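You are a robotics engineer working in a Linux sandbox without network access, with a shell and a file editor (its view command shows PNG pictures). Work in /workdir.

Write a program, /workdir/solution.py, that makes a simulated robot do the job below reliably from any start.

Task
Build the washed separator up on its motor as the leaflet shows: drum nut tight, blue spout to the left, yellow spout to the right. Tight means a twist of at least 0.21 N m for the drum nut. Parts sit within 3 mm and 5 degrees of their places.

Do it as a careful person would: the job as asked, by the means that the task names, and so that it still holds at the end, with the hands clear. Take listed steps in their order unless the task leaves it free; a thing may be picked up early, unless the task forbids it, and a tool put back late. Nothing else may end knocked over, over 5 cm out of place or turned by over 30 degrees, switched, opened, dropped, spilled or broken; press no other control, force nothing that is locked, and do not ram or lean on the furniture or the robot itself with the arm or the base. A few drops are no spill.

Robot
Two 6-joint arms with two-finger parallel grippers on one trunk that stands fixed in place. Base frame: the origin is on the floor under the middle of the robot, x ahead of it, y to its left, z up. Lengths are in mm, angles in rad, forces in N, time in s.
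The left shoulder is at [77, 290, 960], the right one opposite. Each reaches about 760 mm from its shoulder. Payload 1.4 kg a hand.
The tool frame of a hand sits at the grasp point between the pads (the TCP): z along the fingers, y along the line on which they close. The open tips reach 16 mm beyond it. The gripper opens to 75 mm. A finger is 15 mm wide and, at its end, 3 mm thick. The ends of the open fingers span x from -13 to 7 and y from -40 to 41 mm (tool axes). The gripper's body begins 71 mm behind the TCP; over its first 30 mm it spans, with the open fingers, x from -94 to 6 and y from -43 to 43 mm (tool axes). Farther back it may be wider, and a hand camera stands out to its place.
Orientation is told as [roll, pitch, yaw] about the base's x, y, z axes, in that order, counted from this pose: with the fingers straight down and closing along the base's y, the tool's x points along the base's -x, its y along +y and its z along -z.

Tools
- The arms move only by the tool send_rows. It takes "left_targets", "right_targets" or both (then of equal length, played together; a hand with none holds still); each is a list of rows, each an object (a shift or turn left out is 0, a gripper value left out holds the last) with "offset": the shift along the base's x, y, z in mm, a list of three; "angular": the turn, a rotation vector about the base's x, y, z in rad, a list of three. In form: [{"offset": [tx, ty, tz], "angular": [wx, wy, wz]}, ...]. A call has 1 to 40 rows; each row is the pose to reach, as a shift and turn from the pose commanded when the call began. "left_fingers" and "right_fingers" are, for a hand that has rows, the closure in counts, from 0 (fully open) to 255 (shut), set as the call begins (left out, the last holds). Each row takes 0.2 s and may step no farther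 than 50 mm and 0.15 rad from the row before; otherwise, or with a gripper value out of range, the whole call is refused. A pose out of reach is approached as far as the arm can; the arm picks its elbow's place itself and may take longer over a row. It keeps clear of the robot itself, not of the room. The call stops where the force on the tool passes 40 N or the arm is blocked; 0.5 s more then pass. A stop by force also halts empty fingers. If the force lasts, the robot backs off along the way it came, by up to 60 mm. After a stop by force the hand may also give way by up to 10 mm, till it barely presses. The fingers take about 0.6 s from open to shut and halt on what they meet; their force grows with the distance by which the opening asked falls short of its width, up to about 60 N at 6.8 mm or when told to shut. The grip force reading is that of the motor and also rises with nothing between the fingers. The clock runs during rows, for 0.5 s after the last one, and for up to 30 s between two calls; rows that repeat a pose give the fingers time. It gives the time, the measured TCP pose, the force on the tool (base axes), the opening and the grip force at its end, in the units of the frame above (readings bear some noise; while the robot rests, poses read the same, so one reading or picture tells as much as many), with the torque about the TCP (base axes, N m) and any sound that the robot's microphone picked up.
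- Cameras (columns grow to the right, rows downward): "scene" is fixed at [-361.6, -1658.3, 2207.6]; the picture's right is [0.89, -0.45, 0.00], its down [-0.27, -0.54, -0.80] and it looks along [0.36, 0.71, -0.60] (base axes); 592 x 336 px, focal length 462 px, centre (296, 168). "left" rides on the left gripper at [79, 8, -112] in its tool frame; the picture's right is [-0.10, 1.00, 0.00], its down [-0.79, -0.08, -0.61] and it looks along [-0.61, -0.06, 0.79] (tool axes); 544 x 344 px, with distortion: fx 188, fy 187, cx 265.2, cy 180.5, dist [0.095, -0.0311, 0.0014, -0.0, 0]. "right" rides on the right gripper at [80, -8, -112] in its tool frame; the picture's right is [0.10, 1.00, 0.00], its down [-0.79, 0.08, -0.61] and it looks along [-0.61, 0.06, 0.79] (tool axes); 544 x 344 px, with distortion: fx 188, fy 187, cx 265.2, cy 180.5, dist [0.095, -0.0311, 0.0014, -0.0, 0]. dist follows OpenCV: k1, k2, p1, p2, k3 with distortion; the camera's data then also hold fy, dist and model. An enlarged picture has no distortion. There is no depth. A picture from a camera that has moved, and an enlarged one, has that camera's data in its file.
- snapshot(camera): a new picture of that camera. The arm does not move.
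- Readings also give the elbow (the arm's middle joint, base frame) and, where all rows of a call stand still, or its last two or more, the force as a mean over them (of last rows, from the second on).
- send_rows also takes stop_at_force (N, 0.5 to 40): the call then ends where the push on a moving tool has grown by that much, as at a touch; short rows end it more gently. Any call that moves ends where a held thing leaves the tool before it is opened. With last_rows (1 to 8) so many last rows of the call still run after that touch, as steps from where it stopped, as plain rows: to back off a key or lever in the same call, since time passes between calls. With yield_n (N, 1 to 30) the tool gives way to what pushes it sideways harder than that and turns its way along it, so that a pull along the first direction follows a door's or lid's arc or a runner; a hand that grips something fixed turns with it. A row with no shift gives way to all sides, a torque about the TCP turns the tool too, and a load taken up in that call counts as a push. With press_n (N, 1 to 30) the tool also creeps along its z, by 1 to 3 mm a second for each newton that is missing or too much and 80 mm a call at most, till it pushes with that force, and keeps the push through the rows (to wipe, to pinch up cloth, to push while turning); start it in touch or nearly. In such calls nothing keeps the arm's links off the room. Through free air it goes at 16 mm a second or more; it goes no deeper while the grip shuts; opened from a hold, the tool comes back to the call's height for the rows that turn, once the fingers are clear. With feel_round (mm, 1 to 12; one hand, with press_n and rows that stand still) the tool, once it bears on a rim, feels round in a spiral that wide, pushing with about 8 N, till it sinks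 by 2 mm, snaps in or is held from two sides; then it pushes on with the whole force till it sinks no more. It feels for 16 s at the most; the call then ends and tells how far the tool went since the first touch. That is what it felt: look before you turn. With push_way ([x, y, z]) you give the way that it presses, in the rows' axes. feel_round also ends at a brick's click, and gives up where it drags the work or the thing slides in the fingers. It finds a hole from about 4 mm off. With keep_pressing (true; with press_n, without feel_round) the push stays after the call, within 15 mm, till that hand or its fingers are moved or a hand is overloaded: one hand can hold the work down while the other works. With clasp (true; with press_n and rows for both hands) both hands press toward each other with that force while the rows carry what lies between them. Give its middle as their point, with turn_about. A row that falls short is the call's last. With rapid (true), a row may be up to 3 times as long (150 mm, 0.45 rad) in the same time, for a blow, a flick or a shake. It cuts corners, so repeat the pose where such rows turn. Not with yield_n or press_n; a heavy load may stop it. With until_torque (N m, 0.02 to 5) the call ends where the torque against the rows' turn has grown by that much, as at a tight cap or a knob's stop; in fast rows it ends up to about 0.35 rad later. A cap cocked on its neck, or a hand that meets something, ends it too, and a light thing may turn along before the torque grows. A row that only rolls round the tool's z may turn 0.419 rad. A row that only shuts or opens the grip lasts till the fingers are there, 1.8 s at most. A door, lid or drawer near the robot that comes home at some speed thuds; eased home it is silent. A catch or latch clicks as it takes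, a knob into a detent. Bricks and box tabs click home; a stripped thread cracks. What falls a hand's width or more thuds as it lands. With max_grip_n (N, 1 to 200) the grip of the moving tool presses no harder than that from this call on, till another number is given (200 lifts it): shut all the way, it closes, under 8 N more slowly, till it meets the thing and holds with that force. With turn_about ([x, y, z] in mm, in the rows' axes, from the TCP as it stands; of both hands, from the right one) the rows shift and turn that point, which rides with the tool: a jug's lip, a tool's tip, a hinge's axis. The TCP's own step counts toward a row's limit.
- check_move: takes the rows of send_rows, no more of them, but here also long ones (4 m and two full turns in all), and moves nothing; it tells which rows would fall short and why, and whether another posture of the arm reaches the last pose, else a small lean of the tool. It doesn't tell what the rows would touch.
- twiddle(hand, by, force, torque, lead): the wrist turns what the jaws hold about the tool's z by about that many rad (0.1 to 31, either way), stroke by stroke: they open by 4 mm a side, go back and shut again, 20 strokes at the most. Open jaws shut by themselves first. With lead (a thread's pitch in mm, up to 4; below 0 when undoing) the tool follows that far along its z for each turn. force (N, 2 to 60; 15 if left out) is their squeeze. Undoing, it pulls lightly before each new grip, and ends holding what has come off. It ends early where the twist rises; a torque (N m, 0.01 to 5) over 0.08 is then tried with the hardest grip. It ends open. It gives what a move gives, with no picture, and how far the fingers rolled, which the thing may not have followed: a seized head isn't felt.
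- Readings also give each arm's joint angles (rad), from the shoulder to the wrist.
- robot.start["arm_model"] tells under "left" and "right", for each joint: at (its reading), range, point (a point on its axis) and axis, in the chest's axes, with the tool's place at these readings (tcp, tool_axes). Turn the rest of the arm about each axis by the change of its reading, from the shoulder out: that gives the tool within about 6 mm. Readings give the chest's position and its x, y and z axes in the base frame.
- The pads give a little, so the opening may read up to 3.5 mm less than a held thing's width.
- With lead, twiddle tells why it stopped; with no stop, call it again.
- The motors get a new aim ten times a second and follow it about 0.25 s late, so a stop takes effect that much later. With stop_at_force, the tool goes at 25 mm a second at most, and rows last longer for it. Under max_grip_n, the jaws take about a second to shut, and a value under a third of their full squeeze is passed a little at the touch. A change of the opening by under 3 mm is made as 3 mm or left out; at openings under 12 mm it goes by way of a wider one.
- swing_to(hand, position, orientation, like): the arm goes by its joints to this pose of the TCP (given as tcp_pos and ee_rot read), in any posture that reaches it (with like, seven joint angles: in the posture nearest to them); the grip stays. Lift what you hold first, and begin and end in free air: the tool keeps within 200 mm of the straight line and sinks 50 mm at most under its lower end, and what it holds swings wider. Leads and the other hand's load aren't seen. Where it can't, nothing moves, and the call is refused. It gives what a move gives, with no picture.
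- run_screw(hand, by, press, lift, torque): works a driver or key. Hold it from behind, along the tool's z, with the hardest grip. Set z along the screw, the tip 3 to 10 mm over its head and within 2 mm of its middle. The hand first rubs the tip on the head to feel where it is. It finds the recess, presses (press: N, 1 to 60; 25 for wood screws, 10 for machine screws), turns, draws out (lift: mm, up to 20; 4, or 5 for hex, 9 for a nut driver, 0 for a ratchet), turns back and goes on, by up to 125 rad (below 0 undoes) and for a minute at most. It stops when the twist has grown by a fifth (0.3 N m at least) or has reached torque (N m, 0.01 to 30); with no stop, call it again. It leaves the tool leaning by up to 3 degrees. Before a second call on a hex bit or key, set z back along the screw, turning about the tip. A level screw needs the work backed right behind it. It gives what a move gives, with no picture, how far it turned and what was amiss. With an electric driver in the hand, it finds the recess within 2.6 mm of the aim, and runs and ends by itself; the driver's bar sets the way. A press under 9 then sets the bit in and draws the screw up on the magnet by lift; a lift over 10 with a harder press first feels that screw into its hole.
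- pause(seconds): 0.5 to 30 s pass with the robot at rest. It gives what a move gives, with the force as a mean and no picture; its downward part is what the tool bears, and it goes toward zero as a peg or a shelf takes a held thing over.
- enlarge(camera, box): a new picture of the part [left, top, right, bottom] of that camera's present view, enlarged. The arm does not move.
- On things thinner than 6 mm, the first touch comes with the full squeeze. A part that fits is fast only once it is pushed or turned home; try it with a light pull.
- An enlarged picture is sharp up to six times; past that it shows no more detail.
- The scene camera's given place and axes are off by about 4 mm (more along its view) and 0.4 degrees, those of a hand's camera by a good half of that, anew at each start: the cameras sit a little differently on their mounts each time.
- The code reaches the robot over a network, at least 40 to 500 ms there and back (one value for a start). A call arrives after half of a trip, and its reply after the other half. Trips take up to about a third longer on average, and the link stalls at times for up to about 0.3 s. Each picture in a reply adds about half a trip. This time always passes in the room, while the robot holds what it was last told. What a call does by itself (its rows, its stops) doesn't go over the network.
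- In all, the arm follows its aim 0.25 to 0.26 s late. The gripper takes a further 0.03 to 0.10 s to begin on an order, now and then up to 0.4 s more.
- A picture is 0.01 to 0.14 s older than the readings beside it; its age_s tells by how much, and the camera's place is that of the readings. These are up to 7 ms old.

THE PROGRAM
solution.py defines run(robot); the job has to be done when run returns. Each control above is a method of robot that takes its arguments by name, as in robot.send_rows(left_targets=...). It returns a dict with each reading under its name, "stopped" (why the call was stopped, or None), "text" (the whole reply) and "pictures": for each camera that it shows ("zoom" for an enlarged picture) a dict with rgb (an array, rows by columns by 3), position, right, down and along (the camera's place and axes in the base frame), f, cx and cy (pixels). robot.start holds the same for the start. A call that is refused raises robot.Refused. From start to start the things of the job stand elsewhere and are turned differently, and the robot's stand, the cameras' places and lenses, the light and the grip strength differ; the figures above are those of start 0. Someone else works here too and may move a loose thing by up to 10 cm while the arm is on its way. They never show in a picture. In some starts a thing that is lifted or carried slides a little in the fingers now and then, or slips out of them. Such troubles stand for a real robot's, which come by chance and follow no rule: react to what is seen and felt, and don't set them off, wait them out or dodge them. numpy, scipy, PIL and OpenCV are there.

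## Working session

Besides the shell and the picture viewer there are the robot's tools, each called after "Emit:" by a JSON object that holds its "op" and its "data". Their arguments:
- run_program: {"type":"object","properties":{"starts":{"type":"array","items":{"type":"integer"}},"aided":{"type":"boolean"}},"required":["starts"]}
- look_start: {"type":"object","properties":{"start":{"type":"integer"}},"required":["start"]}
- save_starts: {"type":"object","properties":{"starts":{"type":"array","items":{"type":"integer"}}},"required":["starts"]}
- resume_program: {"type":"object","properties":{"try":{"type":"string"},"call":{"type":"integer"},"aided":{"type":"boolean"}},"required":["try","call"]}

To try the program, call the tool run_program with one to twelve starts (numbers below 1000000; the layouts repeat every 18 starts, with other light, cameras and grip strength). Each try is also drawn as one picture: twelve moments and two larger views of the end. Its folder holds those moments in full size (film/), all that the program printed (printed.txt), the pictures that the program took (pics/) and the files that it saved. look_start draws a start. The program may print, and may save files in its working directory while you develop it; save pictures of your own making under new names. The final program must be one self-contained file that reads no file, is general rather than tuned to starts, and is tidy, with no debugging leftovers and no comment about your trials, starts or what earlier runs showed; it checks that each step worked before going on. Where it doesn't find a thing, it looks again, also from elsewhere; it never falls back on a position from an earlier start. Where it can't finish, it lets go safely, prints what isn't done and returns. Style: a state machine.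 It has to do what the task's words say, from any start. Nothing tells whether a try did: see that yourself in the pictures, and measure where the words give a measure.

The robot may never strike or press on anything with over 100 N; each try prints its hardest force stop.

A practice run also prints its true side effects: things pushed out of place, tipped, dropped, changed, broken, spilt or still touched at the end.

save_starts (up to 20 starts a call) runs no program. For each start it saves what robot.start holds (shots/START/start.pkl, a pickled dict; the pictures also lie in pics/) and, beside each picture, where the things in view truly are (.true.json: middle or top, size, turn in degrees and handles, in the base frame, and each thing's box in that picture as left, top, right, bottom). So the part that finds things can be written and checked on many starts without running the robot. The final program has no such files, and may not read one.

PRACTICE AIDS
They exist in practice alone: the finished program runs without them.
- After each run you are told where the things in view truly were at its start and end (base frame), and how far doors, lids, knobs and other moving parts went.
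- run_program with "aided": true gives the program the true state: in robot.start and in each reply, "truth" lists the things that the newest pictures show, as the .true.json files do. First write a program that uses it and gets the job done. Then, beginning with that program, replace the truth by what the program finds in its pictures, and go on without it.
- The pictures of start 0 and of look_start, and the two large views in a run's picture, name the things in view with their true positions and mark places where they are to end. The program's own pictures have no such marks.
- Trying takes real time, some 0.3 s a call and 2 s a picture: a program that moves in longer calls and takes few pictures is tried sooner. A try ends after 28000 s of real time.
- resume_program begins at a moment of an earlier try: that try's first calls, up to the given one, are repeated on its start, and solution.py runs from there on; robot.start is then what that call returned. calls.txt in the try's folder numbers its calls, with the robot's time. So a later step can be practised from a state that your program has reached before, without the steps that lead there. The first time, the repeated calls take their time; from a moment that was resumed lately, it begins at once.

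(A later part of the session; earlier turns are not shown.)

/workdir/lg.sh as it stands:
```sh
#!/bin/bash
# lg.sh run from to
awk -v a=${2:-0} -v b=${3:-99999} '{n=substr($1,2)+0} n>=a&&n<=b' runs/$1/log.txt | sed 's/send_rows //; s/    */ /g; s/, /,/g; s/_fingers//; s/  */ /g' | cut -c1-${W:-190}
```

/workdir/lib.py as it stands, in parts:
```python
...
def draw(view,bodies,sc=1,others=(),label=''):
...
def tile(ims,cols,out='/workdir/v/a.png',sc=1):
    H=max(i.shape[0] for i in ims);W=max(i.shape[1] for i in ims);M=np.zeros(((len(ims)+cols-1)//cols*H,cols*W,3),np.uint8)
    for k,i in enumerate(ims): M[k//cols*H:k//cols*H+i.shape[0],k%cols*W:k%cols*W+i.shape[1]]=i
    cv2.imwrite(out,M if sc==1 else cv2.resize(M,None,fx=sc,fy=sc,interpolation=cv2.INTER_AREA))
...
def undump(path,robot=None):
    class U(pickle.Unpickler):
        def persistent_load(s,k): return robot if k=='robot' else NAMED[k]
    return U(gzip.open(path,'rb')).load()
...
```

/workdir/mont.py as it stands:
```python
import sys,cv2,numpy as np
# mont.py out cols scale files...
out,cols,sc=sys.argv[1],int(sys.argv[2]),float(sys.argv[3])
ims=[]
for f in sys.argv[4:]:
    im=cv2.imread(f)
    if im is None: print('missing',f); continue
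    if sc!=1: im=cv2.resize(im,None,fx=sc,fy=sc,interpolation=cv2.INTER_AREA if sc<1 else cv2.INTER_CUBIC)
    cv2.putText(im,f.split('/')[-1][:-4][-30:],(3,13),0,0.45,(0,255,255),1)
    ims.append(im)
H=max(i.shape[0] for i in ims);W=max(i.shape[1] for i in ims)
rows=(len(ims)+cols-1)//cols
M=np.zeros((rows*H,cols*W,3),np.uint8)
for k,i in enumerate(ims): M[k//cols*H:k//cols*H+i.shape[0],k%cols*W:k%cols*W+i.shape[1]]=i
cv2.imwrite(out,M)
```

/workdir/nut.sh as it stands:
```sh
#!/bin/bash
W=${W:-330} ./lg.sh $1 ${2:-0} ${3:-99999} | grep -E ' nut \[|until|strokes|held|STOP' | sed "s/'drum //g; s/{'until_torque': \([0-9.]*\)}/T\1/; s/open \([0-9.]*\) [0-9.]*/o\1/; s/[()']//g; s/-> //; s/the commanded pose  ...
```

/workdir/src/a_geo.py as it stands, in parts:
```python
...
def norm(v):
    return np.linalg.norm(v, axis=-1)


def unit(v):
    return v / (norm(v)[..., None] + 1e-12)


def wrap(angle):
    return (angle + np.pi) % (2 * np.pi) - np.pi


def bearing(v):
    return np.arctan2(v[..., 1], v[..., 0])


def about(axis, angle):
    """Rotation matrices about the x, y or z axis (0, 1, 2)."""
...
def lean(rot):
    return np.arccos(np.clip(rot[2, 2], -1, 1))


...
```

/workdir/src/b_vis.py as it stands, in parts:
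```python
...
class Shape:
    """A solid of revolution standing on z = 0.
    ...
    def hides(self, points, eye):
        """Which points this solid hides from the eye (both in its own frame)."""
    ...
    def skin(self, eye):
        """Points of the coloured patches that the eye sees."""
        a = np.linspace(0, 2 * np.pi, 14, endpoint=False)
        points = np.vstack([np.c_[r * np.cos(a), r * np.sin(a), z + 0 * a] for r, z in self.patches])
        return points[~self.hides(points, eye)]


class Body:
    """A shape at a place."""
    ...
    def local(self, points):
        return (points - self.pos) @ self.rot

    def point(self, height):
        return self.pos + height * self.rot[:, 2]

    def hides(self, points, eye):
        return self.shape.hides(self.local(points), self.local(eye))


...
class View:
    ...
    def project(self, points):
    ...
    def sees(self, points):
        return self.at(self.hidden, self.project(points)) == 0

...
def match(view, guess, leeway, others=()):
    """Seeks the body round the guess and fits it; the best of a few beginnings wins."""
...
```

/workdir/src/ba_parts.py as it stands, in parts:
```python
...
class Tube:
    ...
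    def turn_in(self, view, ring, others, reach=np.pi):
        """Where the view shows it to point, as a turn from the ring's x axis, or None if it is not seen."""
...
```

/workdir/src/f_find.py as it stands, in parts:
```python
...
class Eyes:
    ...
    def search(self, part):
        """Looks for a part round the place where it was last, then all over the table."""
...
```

```bash
cd /workdir; cat > ds.py <<'E'
import re,glob,numpy as np
np.set_printoptions(precision=1,suppress=True)
rows=[]
for f in sorted(glob.glob('runs/033_*/log.txt')):
    pl=None
    for l in open(f):
        m=re.search(r'plan cone disc (\w+) 0 \((-?\d+), (\d+)\) \((-?\d+), (\d+)\)',l)
        if m: pl=(m[1],int(m[3]))
        m=re.search(r'held cone disc ([\d.]+) \[(.*?)\] \[(.*?)\]',l)
        if m and pl: rows.append([pl[1],float(m[1]),*map(float,m[2].split()),*map(float,m[3].split())]); pl=None
r=np.array(rows); print(len(r))
for a,b in((0,15),(15,30),(30,42),(42,70)):
    k=(r[:,0]>=a)&(r[:,0]<b); print(a,b,k.sum(),r[k].mean(0),r[k].std(0),r[k].min(0),r[k].max(0))
E
python3 ds.py; ./nut.sh 033_start24 | tail -32 | cut -c1-220
```

```text
60
0 15 3 [10.7  0.9 -0.5  0.   0.5  1.1 -4. ] [1.9 0.  1.3 0.1 1.7 1.1 4.7] [  8.    0.9  -2.3  -0.1  -1.4  -0.2 -10.7] [12.   0.9  0.6  0.1  2.7  2.4 -0.6]
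15 30 18 [23.3  0.9  0.2 -0.4  0.7  0.7 -1.3] [3.1 0.1 2.6 1.7 1.4 2.  2.7] [16.   0.5 -9.8 -7.5 -2.1 -5.4 -8.2] [28.   1.   2.7  0.2  3.5  2.9  1.3]
30 42 15 [35.7  0.9 -0.1  0.   0.2  1.2 -0.7] [3.4 0.1 1.6 0.2 1.3 1.5 0.8] [32.   0.8 -2.4 -0.3 -2.3 -0.2 -3.2] [40.   1.   2.9  0.4  2.4  6.1  0.1]
42 70 24 [45.3  0.8  0.6 -0.  -0.6  0.9  0.2] [2.2 0.1 1.5 0.4 1.4 1.5 1.3] [44.   0.7 -3.6 -1.3 -2.2 -1.7 -1.9] [52.   0.9  3.3  0.5  2.6  4.1  3.5]
[349 581s] nut [ 2.67 -0.08 7.32] [base,145.0,817.0,0,cover,-70.0,839.0,0]
[352 590s] l 15 T0.2 [547.1,91.8,910.3] F [-0.5,-0.2,-0.5] M [-0.04,0.11,0.01] o30.2 | O,[518.3,97.5,877.6],[-1.2,0.2,4.3],[-0.01,-0.16,0.03] left joints allow a turn about the tools z of: [1.047,-2.967]
[356 601s] l 15 T0.2 [547.3,92.8,911.0] F [-1.1,0.1,-0.3] M [-0.04,0.04,0.0] o30.1 | O,[518.3,97.4,877.5],[-0.6,0.0,5.2],[-0.05,-0.16,-0.01] left joints allow a turn about the tools z of: [1.047,-2.967]
[360 611s] l 15 T0.2 [547.4,92.6,911.3] F [-1.0,0.5,0.8] M [-0.05,0.1,0.03] o30.6 | O,[518.3,97.3,877.5],[-0.7,0.4,5.1],[-0.04,-0.14,0.0] left joints allow a turn about the tools z of: [1.047,-2.967]
[364 621s] l 15 T0.2 [546.9,93.1,911.1] F [-0.6,-0.2,-0.1] M [-0.04,0.15,0.05] o30.7 | O,[518.2,97.3,877.5],[0.0,-0.5,5.1],[-0.07,-0.14,0.0] left joints allow a turn about the tools z of: [1.047,-2.967]
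[368 632s] l 15 T0.2 [546.8,93.4,911.3] F [-1.1,0.2,0.0] M [0.02,0.21,0.03] o30.6 | O,[518.2,97.3,877.6],[0.0,-0.5,4.2],[-0.06,-0.14,-0.03] left joints allow a turn about the tools z of: [1.047,-2.967]
[372 643s] l 15 T0.2 [546.9,92.7,910.0] F [-0.8,-0.9,-0.1] M [0.05,0.2,0.06] o30.1 | O,[518.2,97.3,877.6],[0.0,-0.3,4.5],[-0.05,-0.15,-0.04] left joints allow a turn about the tools z of: [1.047,-2.967]
[376 654s] l 15 T0.2 [547.5,92.2,910.4] F [-2.9,-0.6,0.2] M [-0.04,0.01,0.02] o30.2 | O,[518.2,97.2,877.5],[-0.3,-0.2,5.4],[-0.07,-0.13,0.0] left joints allow a turn about the tools z of: [1.047,-2.967]
[386 672s] l 15 T0.2 [545.9,94.4,913.1] F [-1.4,0.6,0.6] M [-0.01,0.26,0.04] o30.7 | O,[518.2,97.1,877.7],[-1.1,-0.6,4.8],[0.01,-0.12,-0.03] left joints allow a turn about the tools z of: [1.047,-2.967]
[390 683s] l 15 T0.2 [546.4,93.4,913.9] F [2.2,-1.3,2.1] M [-0.05,0.13,0.06] o30.7 | O,[518.2,97.2,877.6],[1.7,0.4,2.8],[0.07,-0.16,0.02] left joints allow a turn about the tools z of: [1.047,-2.967]
[394 694s] l 15 T0.2 [546.6,94.0,910.9] F [-1.3,1.2,0.1] M [-0.09,0.06,0.04] o30.6 | O,[518.3,97.1,877.6],[-0.5,0.6,4.1],[0.1,-0.17,0.0] left joints allow a turn about the tools z of: [1.047,-2.967]
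[398 704s] l 15 T0.2 [546.3,93.5,913.6] F [-0.9,1.0,0.2] M [0.03,0.16,0.06] o29.9 | O,[518.3,97.2,877.7],[-0.7,0.1,5.4],[-0.02,-0.16,0.0] left joints allow a turn about the tools z of: [1.047,-2.967]
[402 715s] l 15 T0.2 [546.8,93.1,913.1] F [-1.1,0.5,0.1] M [-0.13,0.1,0.0] o30.2 | O,[518.4,97.1,877.6],[-0.5,-0.3,4.3],[0.05,-0.14,-0.03] left joints allow a turn about the tools z of: [1.047,-2.967]
[406 725s] l 15 T0.2 [546.7,93.6,912.7] F [-3.3,0.4,-0.1] M [-0.11,0.0,0.05] o30.7 | O,[518.4,97.1,877.6],[0.4,-0.1,3.3],[0.1,-0.11,0.0] left joints allow a turn about the tools z of: [1.047,-2.967]
[410 736s] l 15 T0.2 [546.6,93.4,913.0] F [0.0,0.3,0.0] M [0.0,0.2,0.04] o30.7 | O,[518.4,97.1,877.6],[-0.2,-0.9,4.1],[-0.01,-0.14,-0.02] left joints allow a turn about the tools z of: [1.047,-2.967]
[414 746s] l 15 T0.2 [546.7,93.6,910.8] F [-1.7,0.6,-0.1] M [-0.04,-0.05,0.01] o30.4 | O,[518.5,97.1,877.5],[0.4,-0.3,4.3],[0.1,-0.05,-0.02] left joints allow a turn about the tools z of: [1.047,-2.967]
[418 756s] l 15 T0.2 [546.8,93.7,912.2] F [-3.5,1.1,-0.2] M [-0.05,0.1,0.04] o29.9 | O,[518.4,97.1,877.6],[-0.7,0.1,3.6],[0.09,-0.11,0.02] left joints allow a turn about the tools z of: [1.047,-2.967]
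[422 767s] l 15 T0.2 [547.1,92.6,912.5] F [-0.8,1.3,0.2] M [-0.15,0.09,0.04] o30.2 | O,[518.5,97.1,877.5],[-0.3,-0.2,4.7],[0.07,-0.16,-0.03] left joints allow a turn about the tools z of: [1.047,-2.967]
[426 777s] l 15 T0.2 [547.0,93.8,912.0] F [-3.7,0.5,0.0] M [-0.06,0.0,0.01] o30.7 | O,[518.6,97.0,877.6],[-0.4,-0.1,4.0],[-0.02,-0.13,-0.01] left joints allow a turn about the tools z of: [1.047,-2.967]
[430 788s] l 15 T0.2 [547.0,93.4,912.9] F [-0.1,-0.1,0.3] M [-0.02,0.21,0.04] o30.7 | O,[518.6,97.0,877.7],[-0.7,0.8,4.9],[0.0,-0.14,-0.04] left joints allow a turn about the tools z of: [1.047,-2.967]
[434 798s] l 15 T0.2 [546.7,94.4,913.3] F [-2.9,0.9,0.5] M [-0.1,0.01,0.0] o30.4 | O,[518.6,97.0,877.6],[1.2,1.4,3.2],[0.06,-0.11,0.02] left joints allow a turn about the tools z of: [1.047,-2.967]
[438 809s] l 15 T0.2 [546.5,92.6,913.5] F [0.2,-0.3,-0.4] M [0.02,-0.15,-0.07] o29.8 | O,[519.6,96.6,880.6],[0.7,-0.5,0.2],[-0.1,0.07,0.06] STOP stopped in row 13 left hand: the torque grew by the amount asked;  left joi
[442 815s] nut [ 2.66 0.06 -1.4 ] [base,142.0,817.0,0,cover,-70.0,839.0,0]
[445 825s] l 27 T0.42 [545.7,93.1,912.7] F [-0.4,-0.2,-0.2] M [0.1,-0.08,-0.01] o30.2 | O,[519.9,96.7,880.6],[-0.3,-0.4,0.4],[-0.09,-0.01,0.0] STOP stopped in row 11 left hand: the torque grew by the amount asked;  left 
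[450 832s] l 27 T0.42 [542.6,92.7,913.1] F [-1.3,1.0,-2.7] M [-0.06,-0.01,-0.13] o29.8 | O,[519.6,97.2,880.5],[0.6,-0.6,0.3],[0.05,0.02,0.12] STOP stopped in row 3 left hand: the torque grew by the amount asked;  left jo
[470 871s] held blue spout 0.93 [ 2.87 -1.05 1.03] [0.63 3.25]
[492 908s] held yellow spout 0.95 [ 0.07 -0.15 0.93] [1.54 0.44]
[513 944s] held float chamber 0.74 [ 0.7 0.21 -0.38] [ 0.4 -0.11]
[533 976s] held float 0.68 [ 1.03 -0.06 -1.29] [-0.86 0.21]
[553 1010s] held milk bowl 0.69 [ 5.19 -2.28 1.56] [-0.72 2.81]
[574 1047s] held milk plug 0.87 [1.3 0.12 1.54] [-0.6 0.25]
[608 1096s] held milk plug 0.88 [-0. 0.15 -1.1 ] [-0.82 0.55]
```

```bash
cd /workdir; for s in 23 24 43 27 28 29 31 32; do echo "-- $s"; W=400 ./nut.sh 033_start$s | grep -E 'T0\.[2-9].*STOP|T0\.[34]|nut \[|strokes' | sed 's/ [a-z]* joints allow.*//; s/ left joi.*//; s/ right jo.*//; s/hand: the torque grew.*//; s/STOP stopped in//; s/\[[0-9.]*,-*[0-9.]*,[0-9.]*\] F/F/'; done | cut -c1-190; ls runs/033_start24; head -c 1500 runs/033_start24/printed.txt
```

```text
-- 23
[295 488s] sits drum nut [-1.57 0.58 11.82] 1.8 0.0 0.81 132
[295 488s] strokes right [ 38.61 81.36 8.02 12.89 -101.71]
[310 518s] nut [-1.99 -0.18 11.21] [base,-1.0,817.0,0,cover,138.0,839.0,0]
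[316 530s] l 18 T0.2 F [0.6,0.6,-1.4] M [0.02,-0.02,0.02] o30.6 | O,[447.3,195.4,849.2],[0.1,0.1,-0.5],[0.06,-0.04,0.01]  row 14 left 
[320 535s] nut [ 1.25 -0.38 8.49] [base,2.0,817.0,0,cover,137.0,839.0,0]
[323 543s] l 18 T0.2 F [-0.7,0.5,0.1] M [0.01,0.03,0.02] o30.1 | O,[447.4,194.4,848.8],[-0.5,0.4,-0.8],[0.01,0.0,0.01]  row 14 left 
[328 549s] nut [1.87 0.08 7.48] [base,5.0,817.0,0,cover,137.0,839.0,1]
[331 558s] l 18 T0.2 F [-0.3,-0.4,0.2] M [0.0,0.0,0.0] o30.6 | O,[446.8,194.4,848.7],[0.2,1.1,-0.6],[0.02,-0.01,-0.02]  row 14 left 
[335 564s] nut [1.75 0.26 7.07] [base,6.0,817.0,0,cover,136.0,839.0,1]
[367 656s] l 18 T0.2 F [-0.7,0.9,-0.3] M [0.07,-0.07,-0.03] o30.1 | O,[446.6,195.2,849.1],[-0.2,-0.7,-1.5],[-0.02,-0.03,-0.03]  row 15 left 
[371 662s] nut [ 2.21 -0.02 2.46] [base,11.0,817.0,0,cover,136.0,839.0,0]
[378 683s] l 18 T0.2 F [-0.1,0.7,-0.6] M [0.02,-0.01,0.0] o30.6 | O,[446.6,194.4,848.2],[0.2,1.1,-0.3],[0.01,-0.01,-0.03]  row 14 left 
[382 689s] nut [ 2.42 -0.03 1.51] [base,12.0,817.0,0,cover,136.0,839.0,0]
[386 702s] l 31 T0.42 F [-0.2,-0.4,0.2] M [0.02,-0.19,0.0] o30.6 | O,[445.9,194.3,846.2],[0.6,0.2,4.7],[0.04,0.1,-0.04]
[390 716s] l 31 T0.336 F [1.6,-0.7,0.2] M [-0.03,-0.01,0.0] o30.1 | O,[445.7,194.2,845.8],[-0.2,0.0,5.3],[0.09,-0.04,-0.01]
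[407 758s] sits drum nut [-1.17 0.71 5.89] 2.5 0.0 0.78 215
[407 758s] strokes right [ 38.61 81.36 8.02 12.89 -101.71]
[421 788s] nut [-2.27 0.35 4.98] [base,12.0,817.0,0,cover,137.0,839.0,0]
[441 844s] l 18 T0.2 F [0.8,-0.8,0.0] M [-0.09,0.05,-0.05] o30.1 | O,[444.7,194.0,845.4],[-0.5,-0.2,0.7],[0.08,-0.06,0.03]  row 7 left 
[445 849s] nut [-0.07 0.36 0.68] [base,11.0,817.0,0,cover,137.0,839.0,0]
[448 858s] l 31 T0.42 F [0.6,1.1,0.3] M [-0.15,0.03,-0.16] o29.9 | O,[445.2,193.8,845.5],[-0.2,-1.4,0.1],[0.1,-0.08,0.14]  row 11 left 
[453 866s] l 31 T0.42 F [-2.4,1.0,-0.8] M [-0.12,-0.04,-0.25] o29.9 | O,[445.3,193.6,845.5],[-0.5,-1.5,0.9],[0.06,0.09,0.19]  row 4 left 
-- 24
[321 524s] sits drum nut [-2.11 0.94 11.17] 1.7 0.0 0.5 127
[321 524s] strokes right [ 53.24 81.36 24.06 25.03 -71.22]
[336 554s] nut [ 1.56 -0.27 8.38] [base,145.0,817.0,1,cover,-70.0,839.0,1]
[345 576s] l 15 T0.2 F [0.6,-1.0,1.6] M [0.12,-0.08,-0.1] o30.7 | O,[519.3,97.0,880.9],[0.0,-0.5,1.0],[-0.12,0.05,0.06]  row 10 left 
[349 581s] nut [ 2.67 -0.08 7.32] [base,145.0,817.0,0,cover,-70.0,839.0,0]
[438 809s] l 15 T0.2 F [0.2,-0.3,-0.4] M [0.02,-0.15,-0.07] o29.8 | O,[519.6,96.6,880.6],[0.7,-0.5,0.2],[-0.1,0.07,0.06]  row 13 left 
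[442 815s] nut [ 2.66 0.06 -1.4 ] [base,142.0,817.0,0,cover,-70.0,839.0,0]
[445 825s] l 27 T0.42 F [-0.4,-0.2,-0.2] M [0.1,-0.08,-0.01] o30.2 | O,[519.9,96.7,880.6],[-0.3,-0.4,0.4],[-0.09,-0.01,0.0]  row 11 left 
[450 832s] l 27 T0.42 F [-1.3,1.0,-2.7] M [-0.06,-0.01,-0.13] o29.8 | O,[519.6,97.2,880.5],[0.6,-0.6,0.3],[0.05,0.02,0.12]  row 3 left 
-- 43
[331 449s] sits drum nut [-0.15 0.2 9.8 ] 0.8 0.0 0.88 121
[331 449s] strokes right [ 46.39 81.36 24.06 21.31 -74.95]
[345 476s] nut [0.11 0.17 9.51] [base,152.0,817.0,0,cover,-47.0,839.0,1]
[349 484s] l 15 T0.2 F [0.4,-0.8,0.1] M [0.11,-0.09,-0.08] o30.8 | O,[553.0,90.3,835.9],[0.7,0.6,1.5],[-0.02,0.13,0.02]  row 10 left 
[353 488s] nut [ 1.92 -0.22 7.97] [base,152.0,817.0,0,cover,-48.0,839.0,1]
[364 518s] l 15 T0.2 F [1.3,-0.4,1.3] M [0.11,-0.04,-0.08] o30.2 | O,[553.9,89.4,835.7],[-0.2,1.4,-0.2],[-0.09,0.02,0.07]  row 15 left 
[368 524s] nut [ 2. -0.71 6.63] [base,151.0,817.0,0,cover,-48.0,839.0,1]
[375 542s] l 15 T0.2 F [1.3,-1.6,1.1] M [0.1,-0.01,-0.09] o30.2 | O,[554.0,89.3,835.6],[0.3,0.0,0.7],[-0.07,0.02,0.03]  row 10 left 
[379 546s] nut [ 2.03 -0.72 6.24] [base,150.0,817.0,0,cover,-48.0,839.0,1]
[390 562s] l 15 T0.2 F [1.3,-0.4,1.3] M [0.09,0.03,-0.1] o30.2 | O,[554.1,89.0,835.8],[0.5,0.3,-0.1],[-0.06,0.03,0.02]  row 11 left 
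[394 567s] nut [ 1.8 -0.64 6.22] [base,149.0,817.0,0,cover,-49.0,839.0,1]
[433 662s] l 15 T0.2 F [-1.5,0.9,-1.8] M [0.14,-0.03,-0.09] o29.8 | O,[554.0,89.2,835.4],[0.0,0.8,-0.2],[-0.15,0.02,0.01]  row 3 left 
[437 667s] nut [ 1.16 -0.35 2.99] [base,148.0,817.0,0,cover,-49.0,839.0,1]
[457 698s] sits drum nut [-0.48 0.06 4.12] 1.2 0.0 0.83 198
[457 698s] strokes right [ 46.39 81.36 24.06 21.31 -74.95]
[468 722s] nut [-0.26 0.01 3.88] [base,148.0,817.0,0,cover,-49.0,839.0,0]
[503 802s] l 15 T0.2 F [1.4,-0.6,0.7] M [0.06,-0.1,-0.1] o30.8 | O,[555.6,92.4,836.5],[1.3,-0.7,1.1],[-0.09,0.09,0.06]  row 11 left 
[507 806s] nut [0.84 0.01 0.1 ] [base,147.0,817.0,0,cover,-49.0,839.0,0]
[510 816s] l 27 T0.42 F [-2.0,0.7,-0.8] M [0.07,-0.06,0.0] o30.0 | O,[556.0,92.0,836.3],[-0.1,0.0,0.1],[-0.05,0.04,-0.01]  row 11 left 
[515 823s] l 27 T0.42 F [-0.4,1.4,-3.1] M [-0.03,-0.05,-0.2] o29.8 | O,[555.8,92.3,836.4],[0.6,-1.3,0.7],[0.03,0.02,0.12]  row 3 left 
-- 27
[317 479s] sits drum nut [1.2 0. 9.07] 0.7 0.0 0.95 122
[317 479s] strokes left [-87.69 81.36 28.07 77.9 -18.36]
[328 506s] nut [ 0.22 -0.47 10.04] [base,156.0,817.0,0,cover,-30.0,839.0,0]
[430 755s] r 15 T0.2 F [-0.3,0.3,-0.5] M [0.03,0.0,-0.01] o30.0 | O,[554.6,-90.9,842.6],[-0.4,-0.1,-0.4],[-0.07,-0.03,0.03]  row 9 right 
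[434 761s] nut [-0.05 -0.91 1.05] [base,153.0,817.0,0,cover,-29.0,839.0,0]
[439 771s] r 27 T0.42 F [-0.9,-1.0,-1.4] M [0.12,0.04,-0.07] o30.0 | O,[554.4,-90.4,842.6],[0.2,1.3,0.0],[-0.1,-0.03,0.01]  row 12 right 
[449 786s] r 27 T0.42 F [-2.8,0.4,-0.7] M [0.03,-0.02,-0.04] o30.0 | O,[554.7,-90.3,842.5],[-0.6,-1.0,-0.4],[-0.11,0.01,0.02]  row 3 right 
-- 28
[352 511s] sits drum nut [ 1.43 -0.84 9.53] 0.7 0.0 0.72 124
[352 511s] strokes right [ 52.93 81.36 12.03 28.57 -86.02]
[366 538s] nut [ 0.82 -0.48 8.63] [base,179.0,817.0,0,cover,-104.0,839.0,1]
[441 737s] l 18 T0.2 F [0.2,0.4,0.2] M [-0.02,0.11,0.01] o30.0 | O,[486.8,148.3,863.4],[-0.3,-0.4,0.6],[0.04,-0.15,0.0]  row 6 left 
[445 741s] nut [ 1.43 -0.03 0.53] [base,173.0,817.0,0,cover,-104.0,839.0,1]
[448 746s] l 31 T0.42 F [-0.5,-1.1,0.1] M [0.13,-0.03,0.03] o30.0 | O,[487.6,147.5,863.5],[-0.5,0.6,0.2],[-0.21,-0.03,-0.03]  row 4 left 
[454 755s] l 31 T0.42 F [0.8,0.4,-1.1] M [-0.02,0.08,-0.01] o30.0 | O,[488.2,147.1,863.3],[-0.5,-1.5,1.7],[-0.02,-0.09,-0.04]  row 10 left 
-- 29
[361 500s] sits drum nut [ 0.74 -0.05 9.14] 0.5 0.0 0.79 126
[361 500s] strokes right [ 94.59 81.36 28.07 25.17 -67.07]
[379 529s] nut [1.13 0.37 8.75] [base,-126.0,817.0,0,cover,122.0,839.0,2]
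[466 739s] l 15 T0.2 F [0.0,-0.2,-0.1] M [0.11,0.04,-0.05] o30.7 | O,[547.8,95.7,856.0],[-0.2,1.2,-0.8],[-0.15,-0.13,0.03]  row 8 left 
[470 744s] nut [1.54 0.85 1.07] [base,-129.0,817.0,0,cover,123.0,839.0,1]
[474 751s] l 26 T0.42 F [-1.2,0.0,0.3] M [0.13,0.03,-0.04] o30.7 | O,[548.3,95.5,856.2],[-0.1,-1.1,0.4],[-0.19,-0.04,-0.04]  row 11 left 
[479 761s] l 26 T0.42 F [1.4,-0.8,0.3] M [0.12,0.02,0.01] o30.7 | O,[548.0,95.9,856.4],[-0.1,0.5,0.2],[-0.15,-0.1,-0.02]  row 8 left 
-- 31
[338 493s] sits drum nut [-0.25 0.26 9.84] 0.8 0.0 0.86 122
[338 493s] strokes right [ 46.47 81.36 24.06 17.11 -67.11]
[352 518s] nut [0.11 0.12 9.28] [base,123.0,817.0,0,cover,-84.0,839.0,1]
[401 620s] l 14 T0.2 F [-1.4,0.6,-0.6] M [0.08,-0.03,-0.03] o30.2 | O,[536.0,93.9,856.7],[0.1,0.8,0.9],[-0.08,0.09,0.03]  row 5 left 
[405 624s] nut [ 0.72 -0.17 6.1 ] [base,121.0,817.0,0,cover,-85.0,839.0,1]
[464 757s] l 14 T0.2 F [1.8,-0.7,0.3] M [0.06,-0.13,-0.06] o30.3 | O,[536.4,92.5,856.9],[0.3,1.1,0.3],[-0.09,0.06,0.03]  row 14 left 
[468 762s] nut [ 0.72 -0.05 1.19] [base,119.0,817.0,0,cover,-85.0,839.0,1]
[471 767s] l 24 T0.42 F [-1.4,1.4,-2.3] M [0.08,-0.08,-0.03] o30.2 | O,[537.0,92.5,856.8],[0.1,0.9,0.4],[-0.09,0.0,0.01]  row 3 left 
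[476 774s] l 24 T0.42 F [-1.2,0.6,-0.4] M [0.02,-0.2,-0.02] o30.2 | O,[537.2,92.7,856.6],[0.2,-0.4,-0.8],[-0.01,0.16,-0.01]  row 3 left 
-- 32
[355 488s] sits drum nut [-2.15 0.94 11.29] 1.6 0.0 0.77 124
[355 488s] strokes right [ 84.26 81.36 20.05 42.6 -71.99]
[372 516s] nut [0.93 1.28 7.7 ] [base,133.0,817.0,0,cover,-159.0,839.0,0,nut,-118.0,896.0,0]
[458 728s] l 18 T0.2 F [1.2,-0.3,0.5] M [0.02,-0.04,-0.04] o30.8 | O,[541.0,144.4,859.5],[0.2,1.5,-0.1],[-0.07,0.01,0.05]  row 16 left 
[462 734s] nut [ 2.18 1.62 -1.53] [base,131.0,817.0,0,cover,-159.0,839.0,0,nut,-125.0,887.0,0]
[465 741s] l 31 T0.42 F [-0.9,-0.1,0.6] M [0.1,-0.09,-0.08] o30.0 | O,[540.6,144.8,859.3],[0.0,0.0,-0.3],[-0.14,-0.04,0.05]  row 10 left 
[474 752s] l 31 T0.42 F [-1.4,0.1,0.3] M [-0.03,-0.06,-0.14] o30.0 | O,[539.9,145.3,859.4],[0.3,-1.1,-0.5],[-0.04,0.02,0.1]  row 3 left 
calls.txt
film
film.png
log.txt
pics
printed.txt
s
solution.py
v
Trouble in state approach: the drum base is not where it was
Trouble in state check: the milk plug does not sit right
The separator is built.
ended in None milk plug 627 calls
```

```bash
cd /workdir; grep -n TROUBLE runs/033_start33/log.txt | head -3; n=$(grep TROUBLE runs/033_start33/log.txt | head -1 | sed 's/\[\([0-9]*\).*/\1/'); W=200 ./lg.sh 033_start33 $((n-9)) $((n+8)) | sed 's/ [a-z]* joints allow.*//' | head -50; ls runs/033_start33/v | awk -v n=$n '{k=substr($1,1,4)+0} k>=n-6&&k<=n+10' | grep jpg
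```

```text
260:[168 248s] TROUBLE the cone disc is not in the hand
319:[240 335s] TROUBLE the cone disc is not to be seen
334:[254 354s] TROUBLE no grip on the cone disc is in reach
[159 234s] r 1 {'right': 17} -> [547.2,98.0,862.0] F [-0.1,0.3,0.5] M [-0.01,0.02,0.02] open 70.3 0.1
[160 236s] r 8 -> [548.9,96.1,927.4] F [2.1,2.6,0.2] M [-0.03,0.01,-0.04] open 70.3 0.0
[160 236s] == check cone disc believed [547.5 99.2 838.9] true [545.0,100.0,848.0] z[840.0,857.0] tilt 0 yaw -39.0
[161 236s] fit DISC sup 0.73 col 1.00 n 212 at [549.2 99.4 841. ] d [1.7 0.2 2. ] tilt [-0.2 -0.1] sd [0.17 0.14 0.12]
[161 236s] fit STACK sup 0.84 col 0.79 n 708 at [549.6 99.8 729.1] d [ 1.3 -2. 1.1] tilt [0. 0.2] sd [0.23 0.21 0.1 ]
[161 236s] sits cone disc [-0.41 -0.72 1.88] 0.2 0.0 0.73 212
[161 236s] == choose cone disc believed [548.3 101.8 838. ] true [545.0,100.0,848.0] z[840.0,857.0] tilt 0 yaw -39.0
[161 236s] plan cone disc right 0 (30,48) (37,48) 2.2 
[161 236s] == approach cone disc believed [ 532.9 -253.5 748. ] true [527.0,-254.0,758.0] z[750.0,767.0] tilt 0 yaw -83.0
[162 241s] r 14 {'right': 17} -> [529.5,-257.0,825.0] F [1.2,0.6,0.0] M [0.0,0.01,0.01] open 70.3 0.1
[163 241s] fit DISC sup 0.85 col 0.86 n 261 at [ 530.4 -257.4 750.4] d [-2.5 -3.9 2.4] tilt [0.4 0.9] sd [0.15 0.1 0.1 ]
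[164 242s] r 4 -> [526.9,-259.4,789.2] F [0.3,0.4,0.5] M [-0.03,0.0,-0.02] open 70.3 0.1
[165 242s] fit DISC sup 0.85 col 0.68 n 341 at [ 530.6 -256.9 750.4] d [0.2 0.5 0. ] tilt [0.3 0.9] sd [0.13 0.09 0.05]
[165 242s] == grasp cone disc believed [ 530.6 -256.9 750.4] true [527.0,-254.0,758.0] z[750.0,767.0] tilt 0 yaw -83.0
[166 245s] r 6 -> [526.0,-257.4,758.4] F [-0.4,-0.2,-0.1] M [0.01,0.0,0.03] open 70.3 0.1
[167 246s] r 2 -> [527.8,-258.0,756.6] F [0.6,0.7,0.1] M [0.01,-0.01,-0.01] open 70.3 0.0
[168 248s] r 1 {'max_grip_n': 20,'right': 255} -> [530.3,-257.5,760.2] F [1.2,0.1,-0.6] M [-0.02,-0.01,-0.01] open 44.4 0.5 STOP stopped in row 1 (right hand): the held thing left the tool; the comman
[168 248s] TROUBLE the cone disc is not in the hand
[168 248s] == recover cone disc believed [ 533.6 -257. 754.1] true [525.0,-253.0,767.0] z[731.0,803.0] tilt 49 yaw -101.0
[169 249s] r 1 {'right': 17} -> [530.0,-257.2,760.3] F [0.8,0.3,-1.0] M [-0.01,-0.04,0.03] open 70.4 0.0
[170 251s] r 7 -> [530.2,-257.2,805.0] F [-0.8,0.9,-1.2] M [0.03,0.0,0.0] open 70.4 0.1
[170 251s] == choose cone disc believed [548.3 101.8 728. ] true [545.0,99.0,845.0] z[837.0,854.0] tilt 0 yaw -76.0
[170 251s] == search cone disc believed [547.2 100.5 729.6] true [545.0,99.0,845.0] z[837.0,854.0] tilt 0 yaw -76.0
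[171 254s] r 12 {'right': 0} -> [493.8,-268.9,925.0] F [-0.9,0.4,-0.1] M [0.03,0.01,0.02] open 75.0 0.1
[173 254s] fit DISC sup 0.29 col 0.83 n 170 at [ 718.5 -257.7 754.6] d [3.8 1.9 5.1] tilt [-0.1 -0.1] sd [1.67 0.25 1.21]
[174 254s] fit DISC sup 0.28 col 0.75 n 156 at [ 746.2 -264.2 731.6] d [ 2. -6.9 1.7] tilt [0.4 0.3] sd [3.31 0.37 2.51]
[175 258s] r 8 {'right': 0} -> [509.4,-289.7,925.1] F [-0.4,-0.2,0.5] M [0.01,-0.03,0.01] open 75.0 0.1
0163.jpg
0165.jpg
0172.jpg
0173.jpg
0174.jpg
0176.jpg
0177.jpg
0178.jpg
```

```bash
cd /workdir; python3 mont.py v/a.png 2 1 runs/033_start33/v/0165.jpg runs/033_start33/v/0172.jpg runs/033_start33/v/0176.jpg runs/033_start33/v/0177.jpg; for s in 26 30 34; do echo -- $s; grep -E 'TROUBLE|== recover' runs/033_start$s/log.txt | cut -c1-170 | head -8; done
```

```text
-- 26
[94 120s] TROUBLE the arm was stopped: stopped in row 6 (left hand): the held thing left the tool; the commanded pose is now the measured one
[94 120s] == recover drum base believed [452.5 151.2 862. ] true [396.0, 134.0, 771.0] z[730.0, 813.0] tilt 0 yaw 57.0
[203 281s] TROUBLE the cone disc does not sit right
[203 281s] == recover cone disc believed [540.4 147.2 839. ] true [545.0, 150.0, 850.0] z[838.0, 862.0] tilt 5 yaw -76.0
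[246 354s] TROUBLE the cone disc does not sit right
[246 354s] == recover cone disc believed [547.7 150.9 848.7] true [546.0, 150.0, 857.0] z[844.0, 870.0] tilt 6 yaw -32.0
[250 365s] TROUBLE the cone disc is not where it was
[250 365s] == recover cone disc believed [545.8 149.6 728.6] true [546.0, 150.0, 848.0] z[836.0, 859.0] tilt 6 yaw -93.0
-- 30
[163 232s] TROUBLE the cone disc does not sit right
[163 232s] == recover cone disc believed [545.6  98.8 839.9] true [545.0, 100.0, 848.0] z[837.0, 859.0] tilt 3 yaw -93.0
[176 252s] TROUBLE the cone disc is not in the hand
[176 252s] == recover cone disc believed [537.5 101.8 878.3] true [544.0, 101.0, 848.0] z[836.0, 860.0] tilt 5 yaw -97.0
[243 343s] TROUBLE the cone disc is not to be seen
[243 343s] == recover cone disc believed [544.8  98.7 728.4] true [545.0, 101.0, 847.0] z[835.0, 860.0] tilt 6 yaw -99.0
[311 434s] TROUBLE the cone disc is not to be seen
[311 434s] == recover cone disc believed [544.8  98.7 728.4] true [545.0, 101.0, 847.0] z[835.0, 860.0] tilt 6 yaw -99.0
-- 34
[147 212s] TROUBLE the cone disc does not sit right
[147 212s] == recover cone disc believed [546.2 151.9 838.2] true [545.0, 150.0, 848.0] z[836.0, 860.0] tilt 6 yaw -84.0
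[166 243s] TROUBLE the cone disc does not sit right
[166 243s] == recover cone disc believed [546.6 151.6 838. ] true [545.0, 151.0, 849.0] z[835.0, 862.0] tilt 8 yaw -45.0
[181 267s] TROUBLE the separator does not look as it should
[181 267s] == recover cone disc believed [521.3 147.1 884.8] true [526.0, 145.0, 909.0] z[885.0, 933.0] tilt 31 yaw -93.0
[184 271s] TROUBLE the cone disc is not to be seen in the hand
[184 271s] == recover cone disc believed [537.  151.5 893.7] true [544.0, 152.0, 918.0] z[897.0, 939.0] tilt 24 yaw -95.0
```

View /workdir/v/a.png

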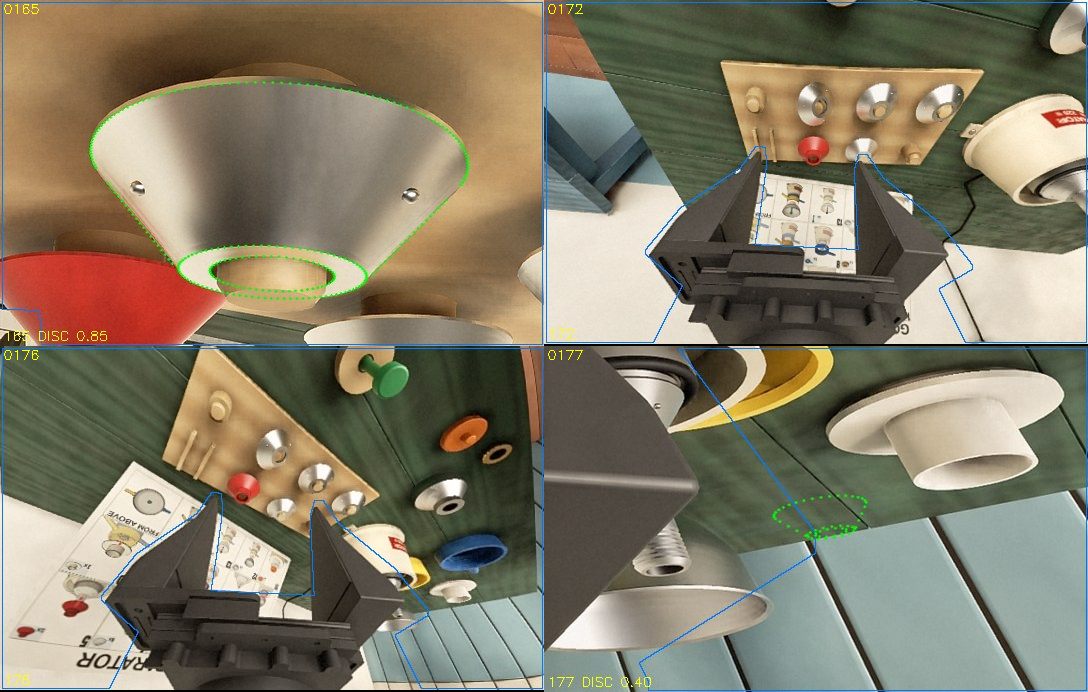

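```bash
cd /workdir; cat > r1.py <<'E'
exec(open('/workdir/lib.py').read())
import re
cases=[]
for d in sorted(glob.glob('/workdir/runs/03[0-3]_*')):
    if not os.path.exists(d+'/log.txt'): continue
    L=open(d+'/log.txt').read().split('\n')
    base=[re.search(r'true \[(.*?)\]',l).group(1) for l in L if '== choose drum base' in l]
    for l in L:
        if '== choose rubber ring' in l and base:
            n=int(l.split()[0][1:]); t=np.array(re.search(r'true \[(.*?)\]',l).group(1).split(','),float); ax=np.array(base[-1].split(','),float)
            if norm((t-ax)[:2])>10: continue
            v,fits=undump(f'{d}/v/{n:04d}.pkl'); cases.append((d[-11:],n,(t-ax)[:2],re.search(r' z\[(.*?)\]',l).group(1),v,fits))
ims=[]
def variants():
    yield 'old',RING.shape,None
    yield 'both z',RING.shape,(3,3,.5,.012)
    yield 'inner z',Shape(RING.shape.profile,'black',[(32.35,2,1,1,-2)],patches=[(32.5,4)]),(3,3,.5,.012)
    yield 'outer z',Shape(RING.shape.profile,'black',[(32.35,2,-1,1,2)],patches=[(32.5,4)]),(3,3,.5,.012)
for name,n,t,z,v,fits in cases:
    (f,g,lw,oth),(st,*_)=fits[-2:]
    ray=unit((st.pos-v.eye)*FLAT); R=np.array([ray[:2],[-ray[1],ray[0]]])
    s=f'{name} {n} z{z} true {(R@t).round(1)}'
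    ax=st.point(105); oth=[Body(o.shape,o.pos+st.pos-oth[0].pos,o.rot) for o in oth]
    for nm,sh,l in variants():
        q=f if l is None else match(v,Body(sh,ax+0.6*UP),l,oth)
        s+=f' | {nm} {(R@(q.pos-ax)[:2]).round(1)} {q.pos[2]-ax[2]:.1f} {lean(q.rot)/DEG:.1f} {q.support:.2f}'
    print(s); ims.append(draw(v,[],label=name))
tile(ims[-12:][:6],2,'/workdir/v/a.png')
E
python3 r1.py
```

```text
/030_start0 110 z835.0, 839.0 true [-0.8  0.6] | old [-0.7  0.4] 0.8 0.6 0.64 | both z [-0.7  0.4] 0.8 0.4 0.66 | inner z [-0.6  0.5] 0.5 0.9 0.66 | outer z [-1.   0.5] 0.5 0.8 0.89
/030_start1 113 z835.0, 839.0 true [0. 0.] | old [-0.3  0.1] 0.8 0.2 0.78 | both z [-0.3  0.2] 0.8 0.3 0.74 | inner z [ 1.2 -0.2] -0.3 0.4 0.79 | outer z [-0.2  0.2] 0.8 0.1 0.91
/030_start2 113 z835.0, 839.0 true [0. 0.] | old [ 0.2 -0.7] 0.4 0.1 0.74 | both z [ 0.2 -0.7] 0.4 0.2 0.74 | inner z [ 0.9 -1. ] -0.6 1.0 0.83 | outer z [ 0.2 -0.6] 0.4 0.1 0.86
/030_start3 130 z835.0, 840.0 true [-2.2 -0.4] | old [ 0.8 -0.8] -0.8 2.2 0.75 | both z [-1.7 -0.2] 1.2 1.2 0.80 | inner z [ 0.1 -0.7] -0.0 1.4 0.76 | outer z [-1.8 -0.2] 1.1 1.2 0.82
/030_start5 115 z835.0, 839.0 true [-0.5  0.9] | old [-0.9  0.5] 0.6 0.3 0.70 | both z [-0.9  0.4] 0.6 0.4 0.70 | inner z [0.3 0.7] -0.4 0.2 0.75 | outer z [-1.2  0.4] 0.4 0.8 0.86
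033_start23 118 z835.0, 841.0 true [-1.4  0.4] | old [-1.6 -0.1] 1.5 1.4 0.83 | both z [-1.5 -0.1] 1.5 1.4 0.84 | inner z [ 0.3 -0.5] 0.5 1.7 0.79 | outer z [-1.6 -0. ] 1.5 1.2 0.91
033_start24 123 z835.0, 839.0 true [-1.4 -0. ] | old [-0.9  0. ] 0.8 0.4 0.72 | both z [-0.9  0. ] 0.7 0.3 0.72 | inner z [-0.9 -0. ] 0.5 1.0 0.67 | outer z [-0.8  0. ] 0.7 0.1 0.88
033_start26 138 z835.0, 841.0 true [-3. -1.] | old [-2.5 -0.6] 1.3 1.5 0.87 | both z [-2.5 -0.6] 1.3 1.4 0.87 | inner z [-2.7 -0.6] 1.5 1.6 0.87 | outer z [-2.4 -0.6] 1.2 1.4 0.93
033_start27 130 z835.0, 841.0 true [0. 0.] | old [-0.8  0.8] 1.2 1.5 0.85 | both z [-0.8  0.8] 1.2 1.4 0.82 | inner z [-0.9  0.8] 1.3 1.5 0.82 | outer z [-0.8  0.7] 1.0 1.3 0.89
033_start28 105 z835.0, 841.0 true [-3.1 -0.6] | old [-3.6 -0.9] 1.4 1.5 0.93 | both z [-3.6 -0.9] 1.4 1.5 0.90 | inner z [-3.5 -0.9] 1.3 1.4 0.87 | outer z [-3.5 -0.9] 1.4 1.4 0.93
033_start29 139 z835.0, 841.0 true [-3.5  0.7] | old [-3.1  0.3] 1.6 1.6 0.95 | both z [-3.1  0.3] 1.6 1.6 0.94 | inner z [-2.9  0.4] 1.1 1.1 0.86 | outer z [-3.2  0.3] 1.6 1.5 0.96
033_start30 143 z834.0, 842.0 true [-5.1  1.9] | old [-3.4  2.2] -0.5 0.6 0.66 | both z [-4.3  2. ] 1.7 2.1 0.97 | inner z [-3.7  2.2] 0.8 1.5 0.80 | outer z [-4.4  2. ] 1.7 1.9 0.95
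033_start31 122 z835.0, 841.0 true [-2.8 -1.4] | old [-2.4 -1.4] 1.5 1.5 0.86 | both z [-2.4 -1.4] 1.4 1.5 0.86 | inner z [-2.3 -1.4] 1.5 1.8 0.85 | outer z [-2.4 -1.3] 1.4 1.3 0.89
033_start32 138 z835.0, 841.0 true [-1.4  0. ] | old [2.7 1.3] -1.5 1.5 0.74 | both z [-1.4  0.5] 1.5 1.3 0.75 | inner z [ 1.8 -0.2] -0.7 1.0 0.84 | outer z [-1.7  0.5] 1.6 1.2 0.83
033_start33 114 z835.0, 839.0 true [-0.8  0.6] | old [-1.1  0.3] 0.8 0.2 0.67 | both z [-1.   0.3] 0.8 0.2 0.66 | inner z [-0.8  0.4] 0.3 1.0 0.63 | outer z [-1.5  0.4] 0.7 1.0 0.88
033_start34 123 z835.0, 841.0 true [-2.1 -2.1] | old [-1.2 -2. ] 1.6 1.6 0.92 | both z [-1.2 -2. ] 1.6 1.6 0.92 | inner z [-1. -2.] 1.5 1.5 0.93 | outer z [-1.2 -1.9] 1.6 1.5 0.93
033_start43 100 z835.0, 841.0 true [-3.4  1.2] | old [-2.9  0.9] 1.6 1.5 0.96 | both z [-2.8  0.9] 1.6 1.5 0.97 | inner z [-2.6  0.9] 1.5 1.7 0.96 | outer z [-3.   0.9] 1.7 1.4 0.97
```

```bash
cd /workdir; cp -r src src_033; cat > tb.py <<'E'
exec(open('/workdir/lib.py').read())
import re
ims=[]
for d in sorted(glob.glob('/workdir/runs/033_*')):
    L=open(d+'/log.txt').read().split('\n')
    for i,l in enumerate(L):
        m=re.search(r'sits (\w+) spout \[.*?\] (\S+) (\S+)',l)
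        if not m: continue
        k=max(j for j in range(i) if '== check' in L[j]); n=int(L[k].split()[0][1:])+1
        yaw=float(L[k].split()[-1])
        v,fits=undump(f'{d}/v/{n:04d}.pkl'); f,g,_,oth=fits[0]; kind=SKIM_SPOUT if m[1]=='blue' else CREAM_SPOUT
        ring=Body(f.shape,f.pos,g.rot); t=kind.tube.turn_in(v,ring,oth,0.5)
        hsv=cv2.cvtColor(v.image/255,cv2.COLOR_RGB2HSV)
        pts=ring.pos+ring.shape.skin(ring.local(v.eye))@ring.rot.T; pts=pts[v.sees(pts)]; c=v.at(hsv,v.project(pts))
        line=ring.pos+kind.tube.line@ring.rot.T; sh=v.sees(line)
        for o in (ring,*oth): sh&=~o.hides(line,v.eye)
        tl=v.at(hsv,v.project(line[sh])) if sh.any() else np.zeros((1,3))
        l2=ring.pos+kind.tube.line@about(2,t or 0).T@ring.rot.T; t2=v.at(hsv,v.project(l2))
        print(d[-2:],n,m[1],'logged',m[3],'now',t and round(t/DEG,1),'true',round(wrap(yaw*DEG-bearing(g.rot[:,0]))/DEG,1),'shown',sh.sum(),'ring',np.median(c,0),'tube',np.median(tl,0),'found',np.median(t2,0))
        if d[-2:]=='29' and m[1]=='yellow' and len(ims)<2: ims.append(draw(v,[ring]))
tile(ims,2)
E
python3 tb.py; grep -h 'sits cone' runs/033*/log.txt | sed 's/.*disc \[//; s/\]//' | awk '{printf "%.1f ", $3} END {print ""}'
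```

```text
23 480 blue logged 1.2 now 1.2 true 0.8 shown 20 ring [217.45   0.61   0.61] tube [217.29   0.6    0.64] found [217.39   0.6    0.69]
23 501 yellow logged 1.5 now 1.5 true 0.8 shown 20 ring [43.95  0.77  0.89] tube [47.26  0.62  1.  ] found [46.63  0.67  0.99]
24 482 blue logged 0.9 now 0.9 true 0.5 shown 20 ring [218.41   0.63   0.57] tube [219.11   0.61   0.65] found [219.06   0.62   0.65]
24 503 yellow logged 0.2 now 0.2 true -0.5 shown 9 ring [43.11  0.78  0.85] tube [47.93  0.71  1.  ] found [45.66  0.72  0.99]
27 479 blue logged -0.0 now -0.0 true -0.8 shown 20 ring [212.08   0.57   0.72] tube [209.77   0.6    0.82] found [209.77   0.6    0.82]
27 502 yellow logged -0.5 now None true -0.8 shown 0 ring [52.13  0.53  0.99] tube [0. 0. 0.] found [37.77  0.91  0.47]
28 484 blue logged -0.5 now -0.5 true -0.5 shown 20 ring [216.39   0.62   0.5 ] tube [216.53   0.64   0.59] found [216.58   0.61   0.59]
28 507 yellow logged -1.4 now -1.4 true -1.5 shown 20 ring [44.24  0.78  0.72] tube [47.67  0.73  0.83] found [47.3   0.75  0.82]
29 533 blue logged 2.1 now 2.1 true 2.0 shown 20 ring [216.32   0.65   0.69] tube [216.59   0.68   0.8 ] found [215.83   0.67   0.92]
29 556 yellow logged -17.5 now -17.5 true 0.0 shown 0 ring [49.8   0.76  1.  ] tube [0. 0. 0.] found [34.54  0.66  0.75]
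29 575 yellow logged -22.2 now -22.2 true 32.0 shown 20 ring [47.48  0.73  1.  ] tube [89.11  0.33  0.22] found [32.94  0.56  0.81]
29 599 yellow logged -17.1 now None true 65.0 shown 20 ring [47.2   0.76  0.99] tube [85.47  0.33  0.21] found [85.47  0.33  0.21]
29 622 yellow logged -24.0 now -24.0 true 96.0 shown 20 ring [46.22  0.75  0.99] tube [86.42  0.32  0.21] found [32.62  0.55  0.81]
29 641 yellow logged -16.0 now None true 131.0 shown 20 ring [42.41  0.76  0.99] tube [86.68  0.33  0.19] found [86.68  0.33  0.19]
29 664 yellow logged -23.5 now -23.5 true 164.0 shown 20 ring [51.    0.73  1.  ] tube [85.24  0.32  0.21] found [33.03  0.55  0.78]
31 513 blue logged 0.3 now 0.3 true 0.5 shown 20 ring [217.41   0.66   0.56] tube [216.63   0.7    0.68] found [216.73   0.69   0.7 ]
31 531 yellow logged 1.0 now None true 1.5 shown 0 ring [44.2   0.78  0.72] tube [0. 0. 0.] found [44.47  0.75  0.39]
32 507 blue logged 1.4 now 1.4 true 1.0 shown 20 ring [216.94   0.63   0.5 ] tube [217.35   0.64   0.58] found [217.26   0.66   0.57]
32 526 yellow logged -0.9 now None true -1.0 shown 9 ring [42.36  0.79  0.74] tube [46.63  0.7   0.92] found [46.25  0.7   0.91]
43 545 blue logged 1.0 now 1.0 true 0.5 shown 20 ring [217.53   0.69   0.5 ] tube [217.55   0.72   0.57] found [217.62   0.73   0.58]
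43 575 yellow logged 1.7 now None true 1.5 shown 14 ring [43.92  0.78  0.68] tube [50.27  0.71  0.86] found [50.21  0.71  0.86]
3.1 2.3 1.9 2.1 2.1 1.9 1.5 1.5 1.6 1.4 1.3 1.0 3.6 3.5 -1.8 0.4 4.2 2.1 2.0 1.9 1.7 1.9 1.5 4.2 3.5 3.7 2.9 3.3 3.4 2.9 3.8 3.5 3.6 3.3 3.8 3.6 4.5 3.6 3.2 3.1 3.0 2.9 3.4 3.1 2.9 3.0 1.4 1.1 1.1 1.6 1.9 4.3 4.8 3.6 3.4 3.4 3.4 3.5 3.4 
```

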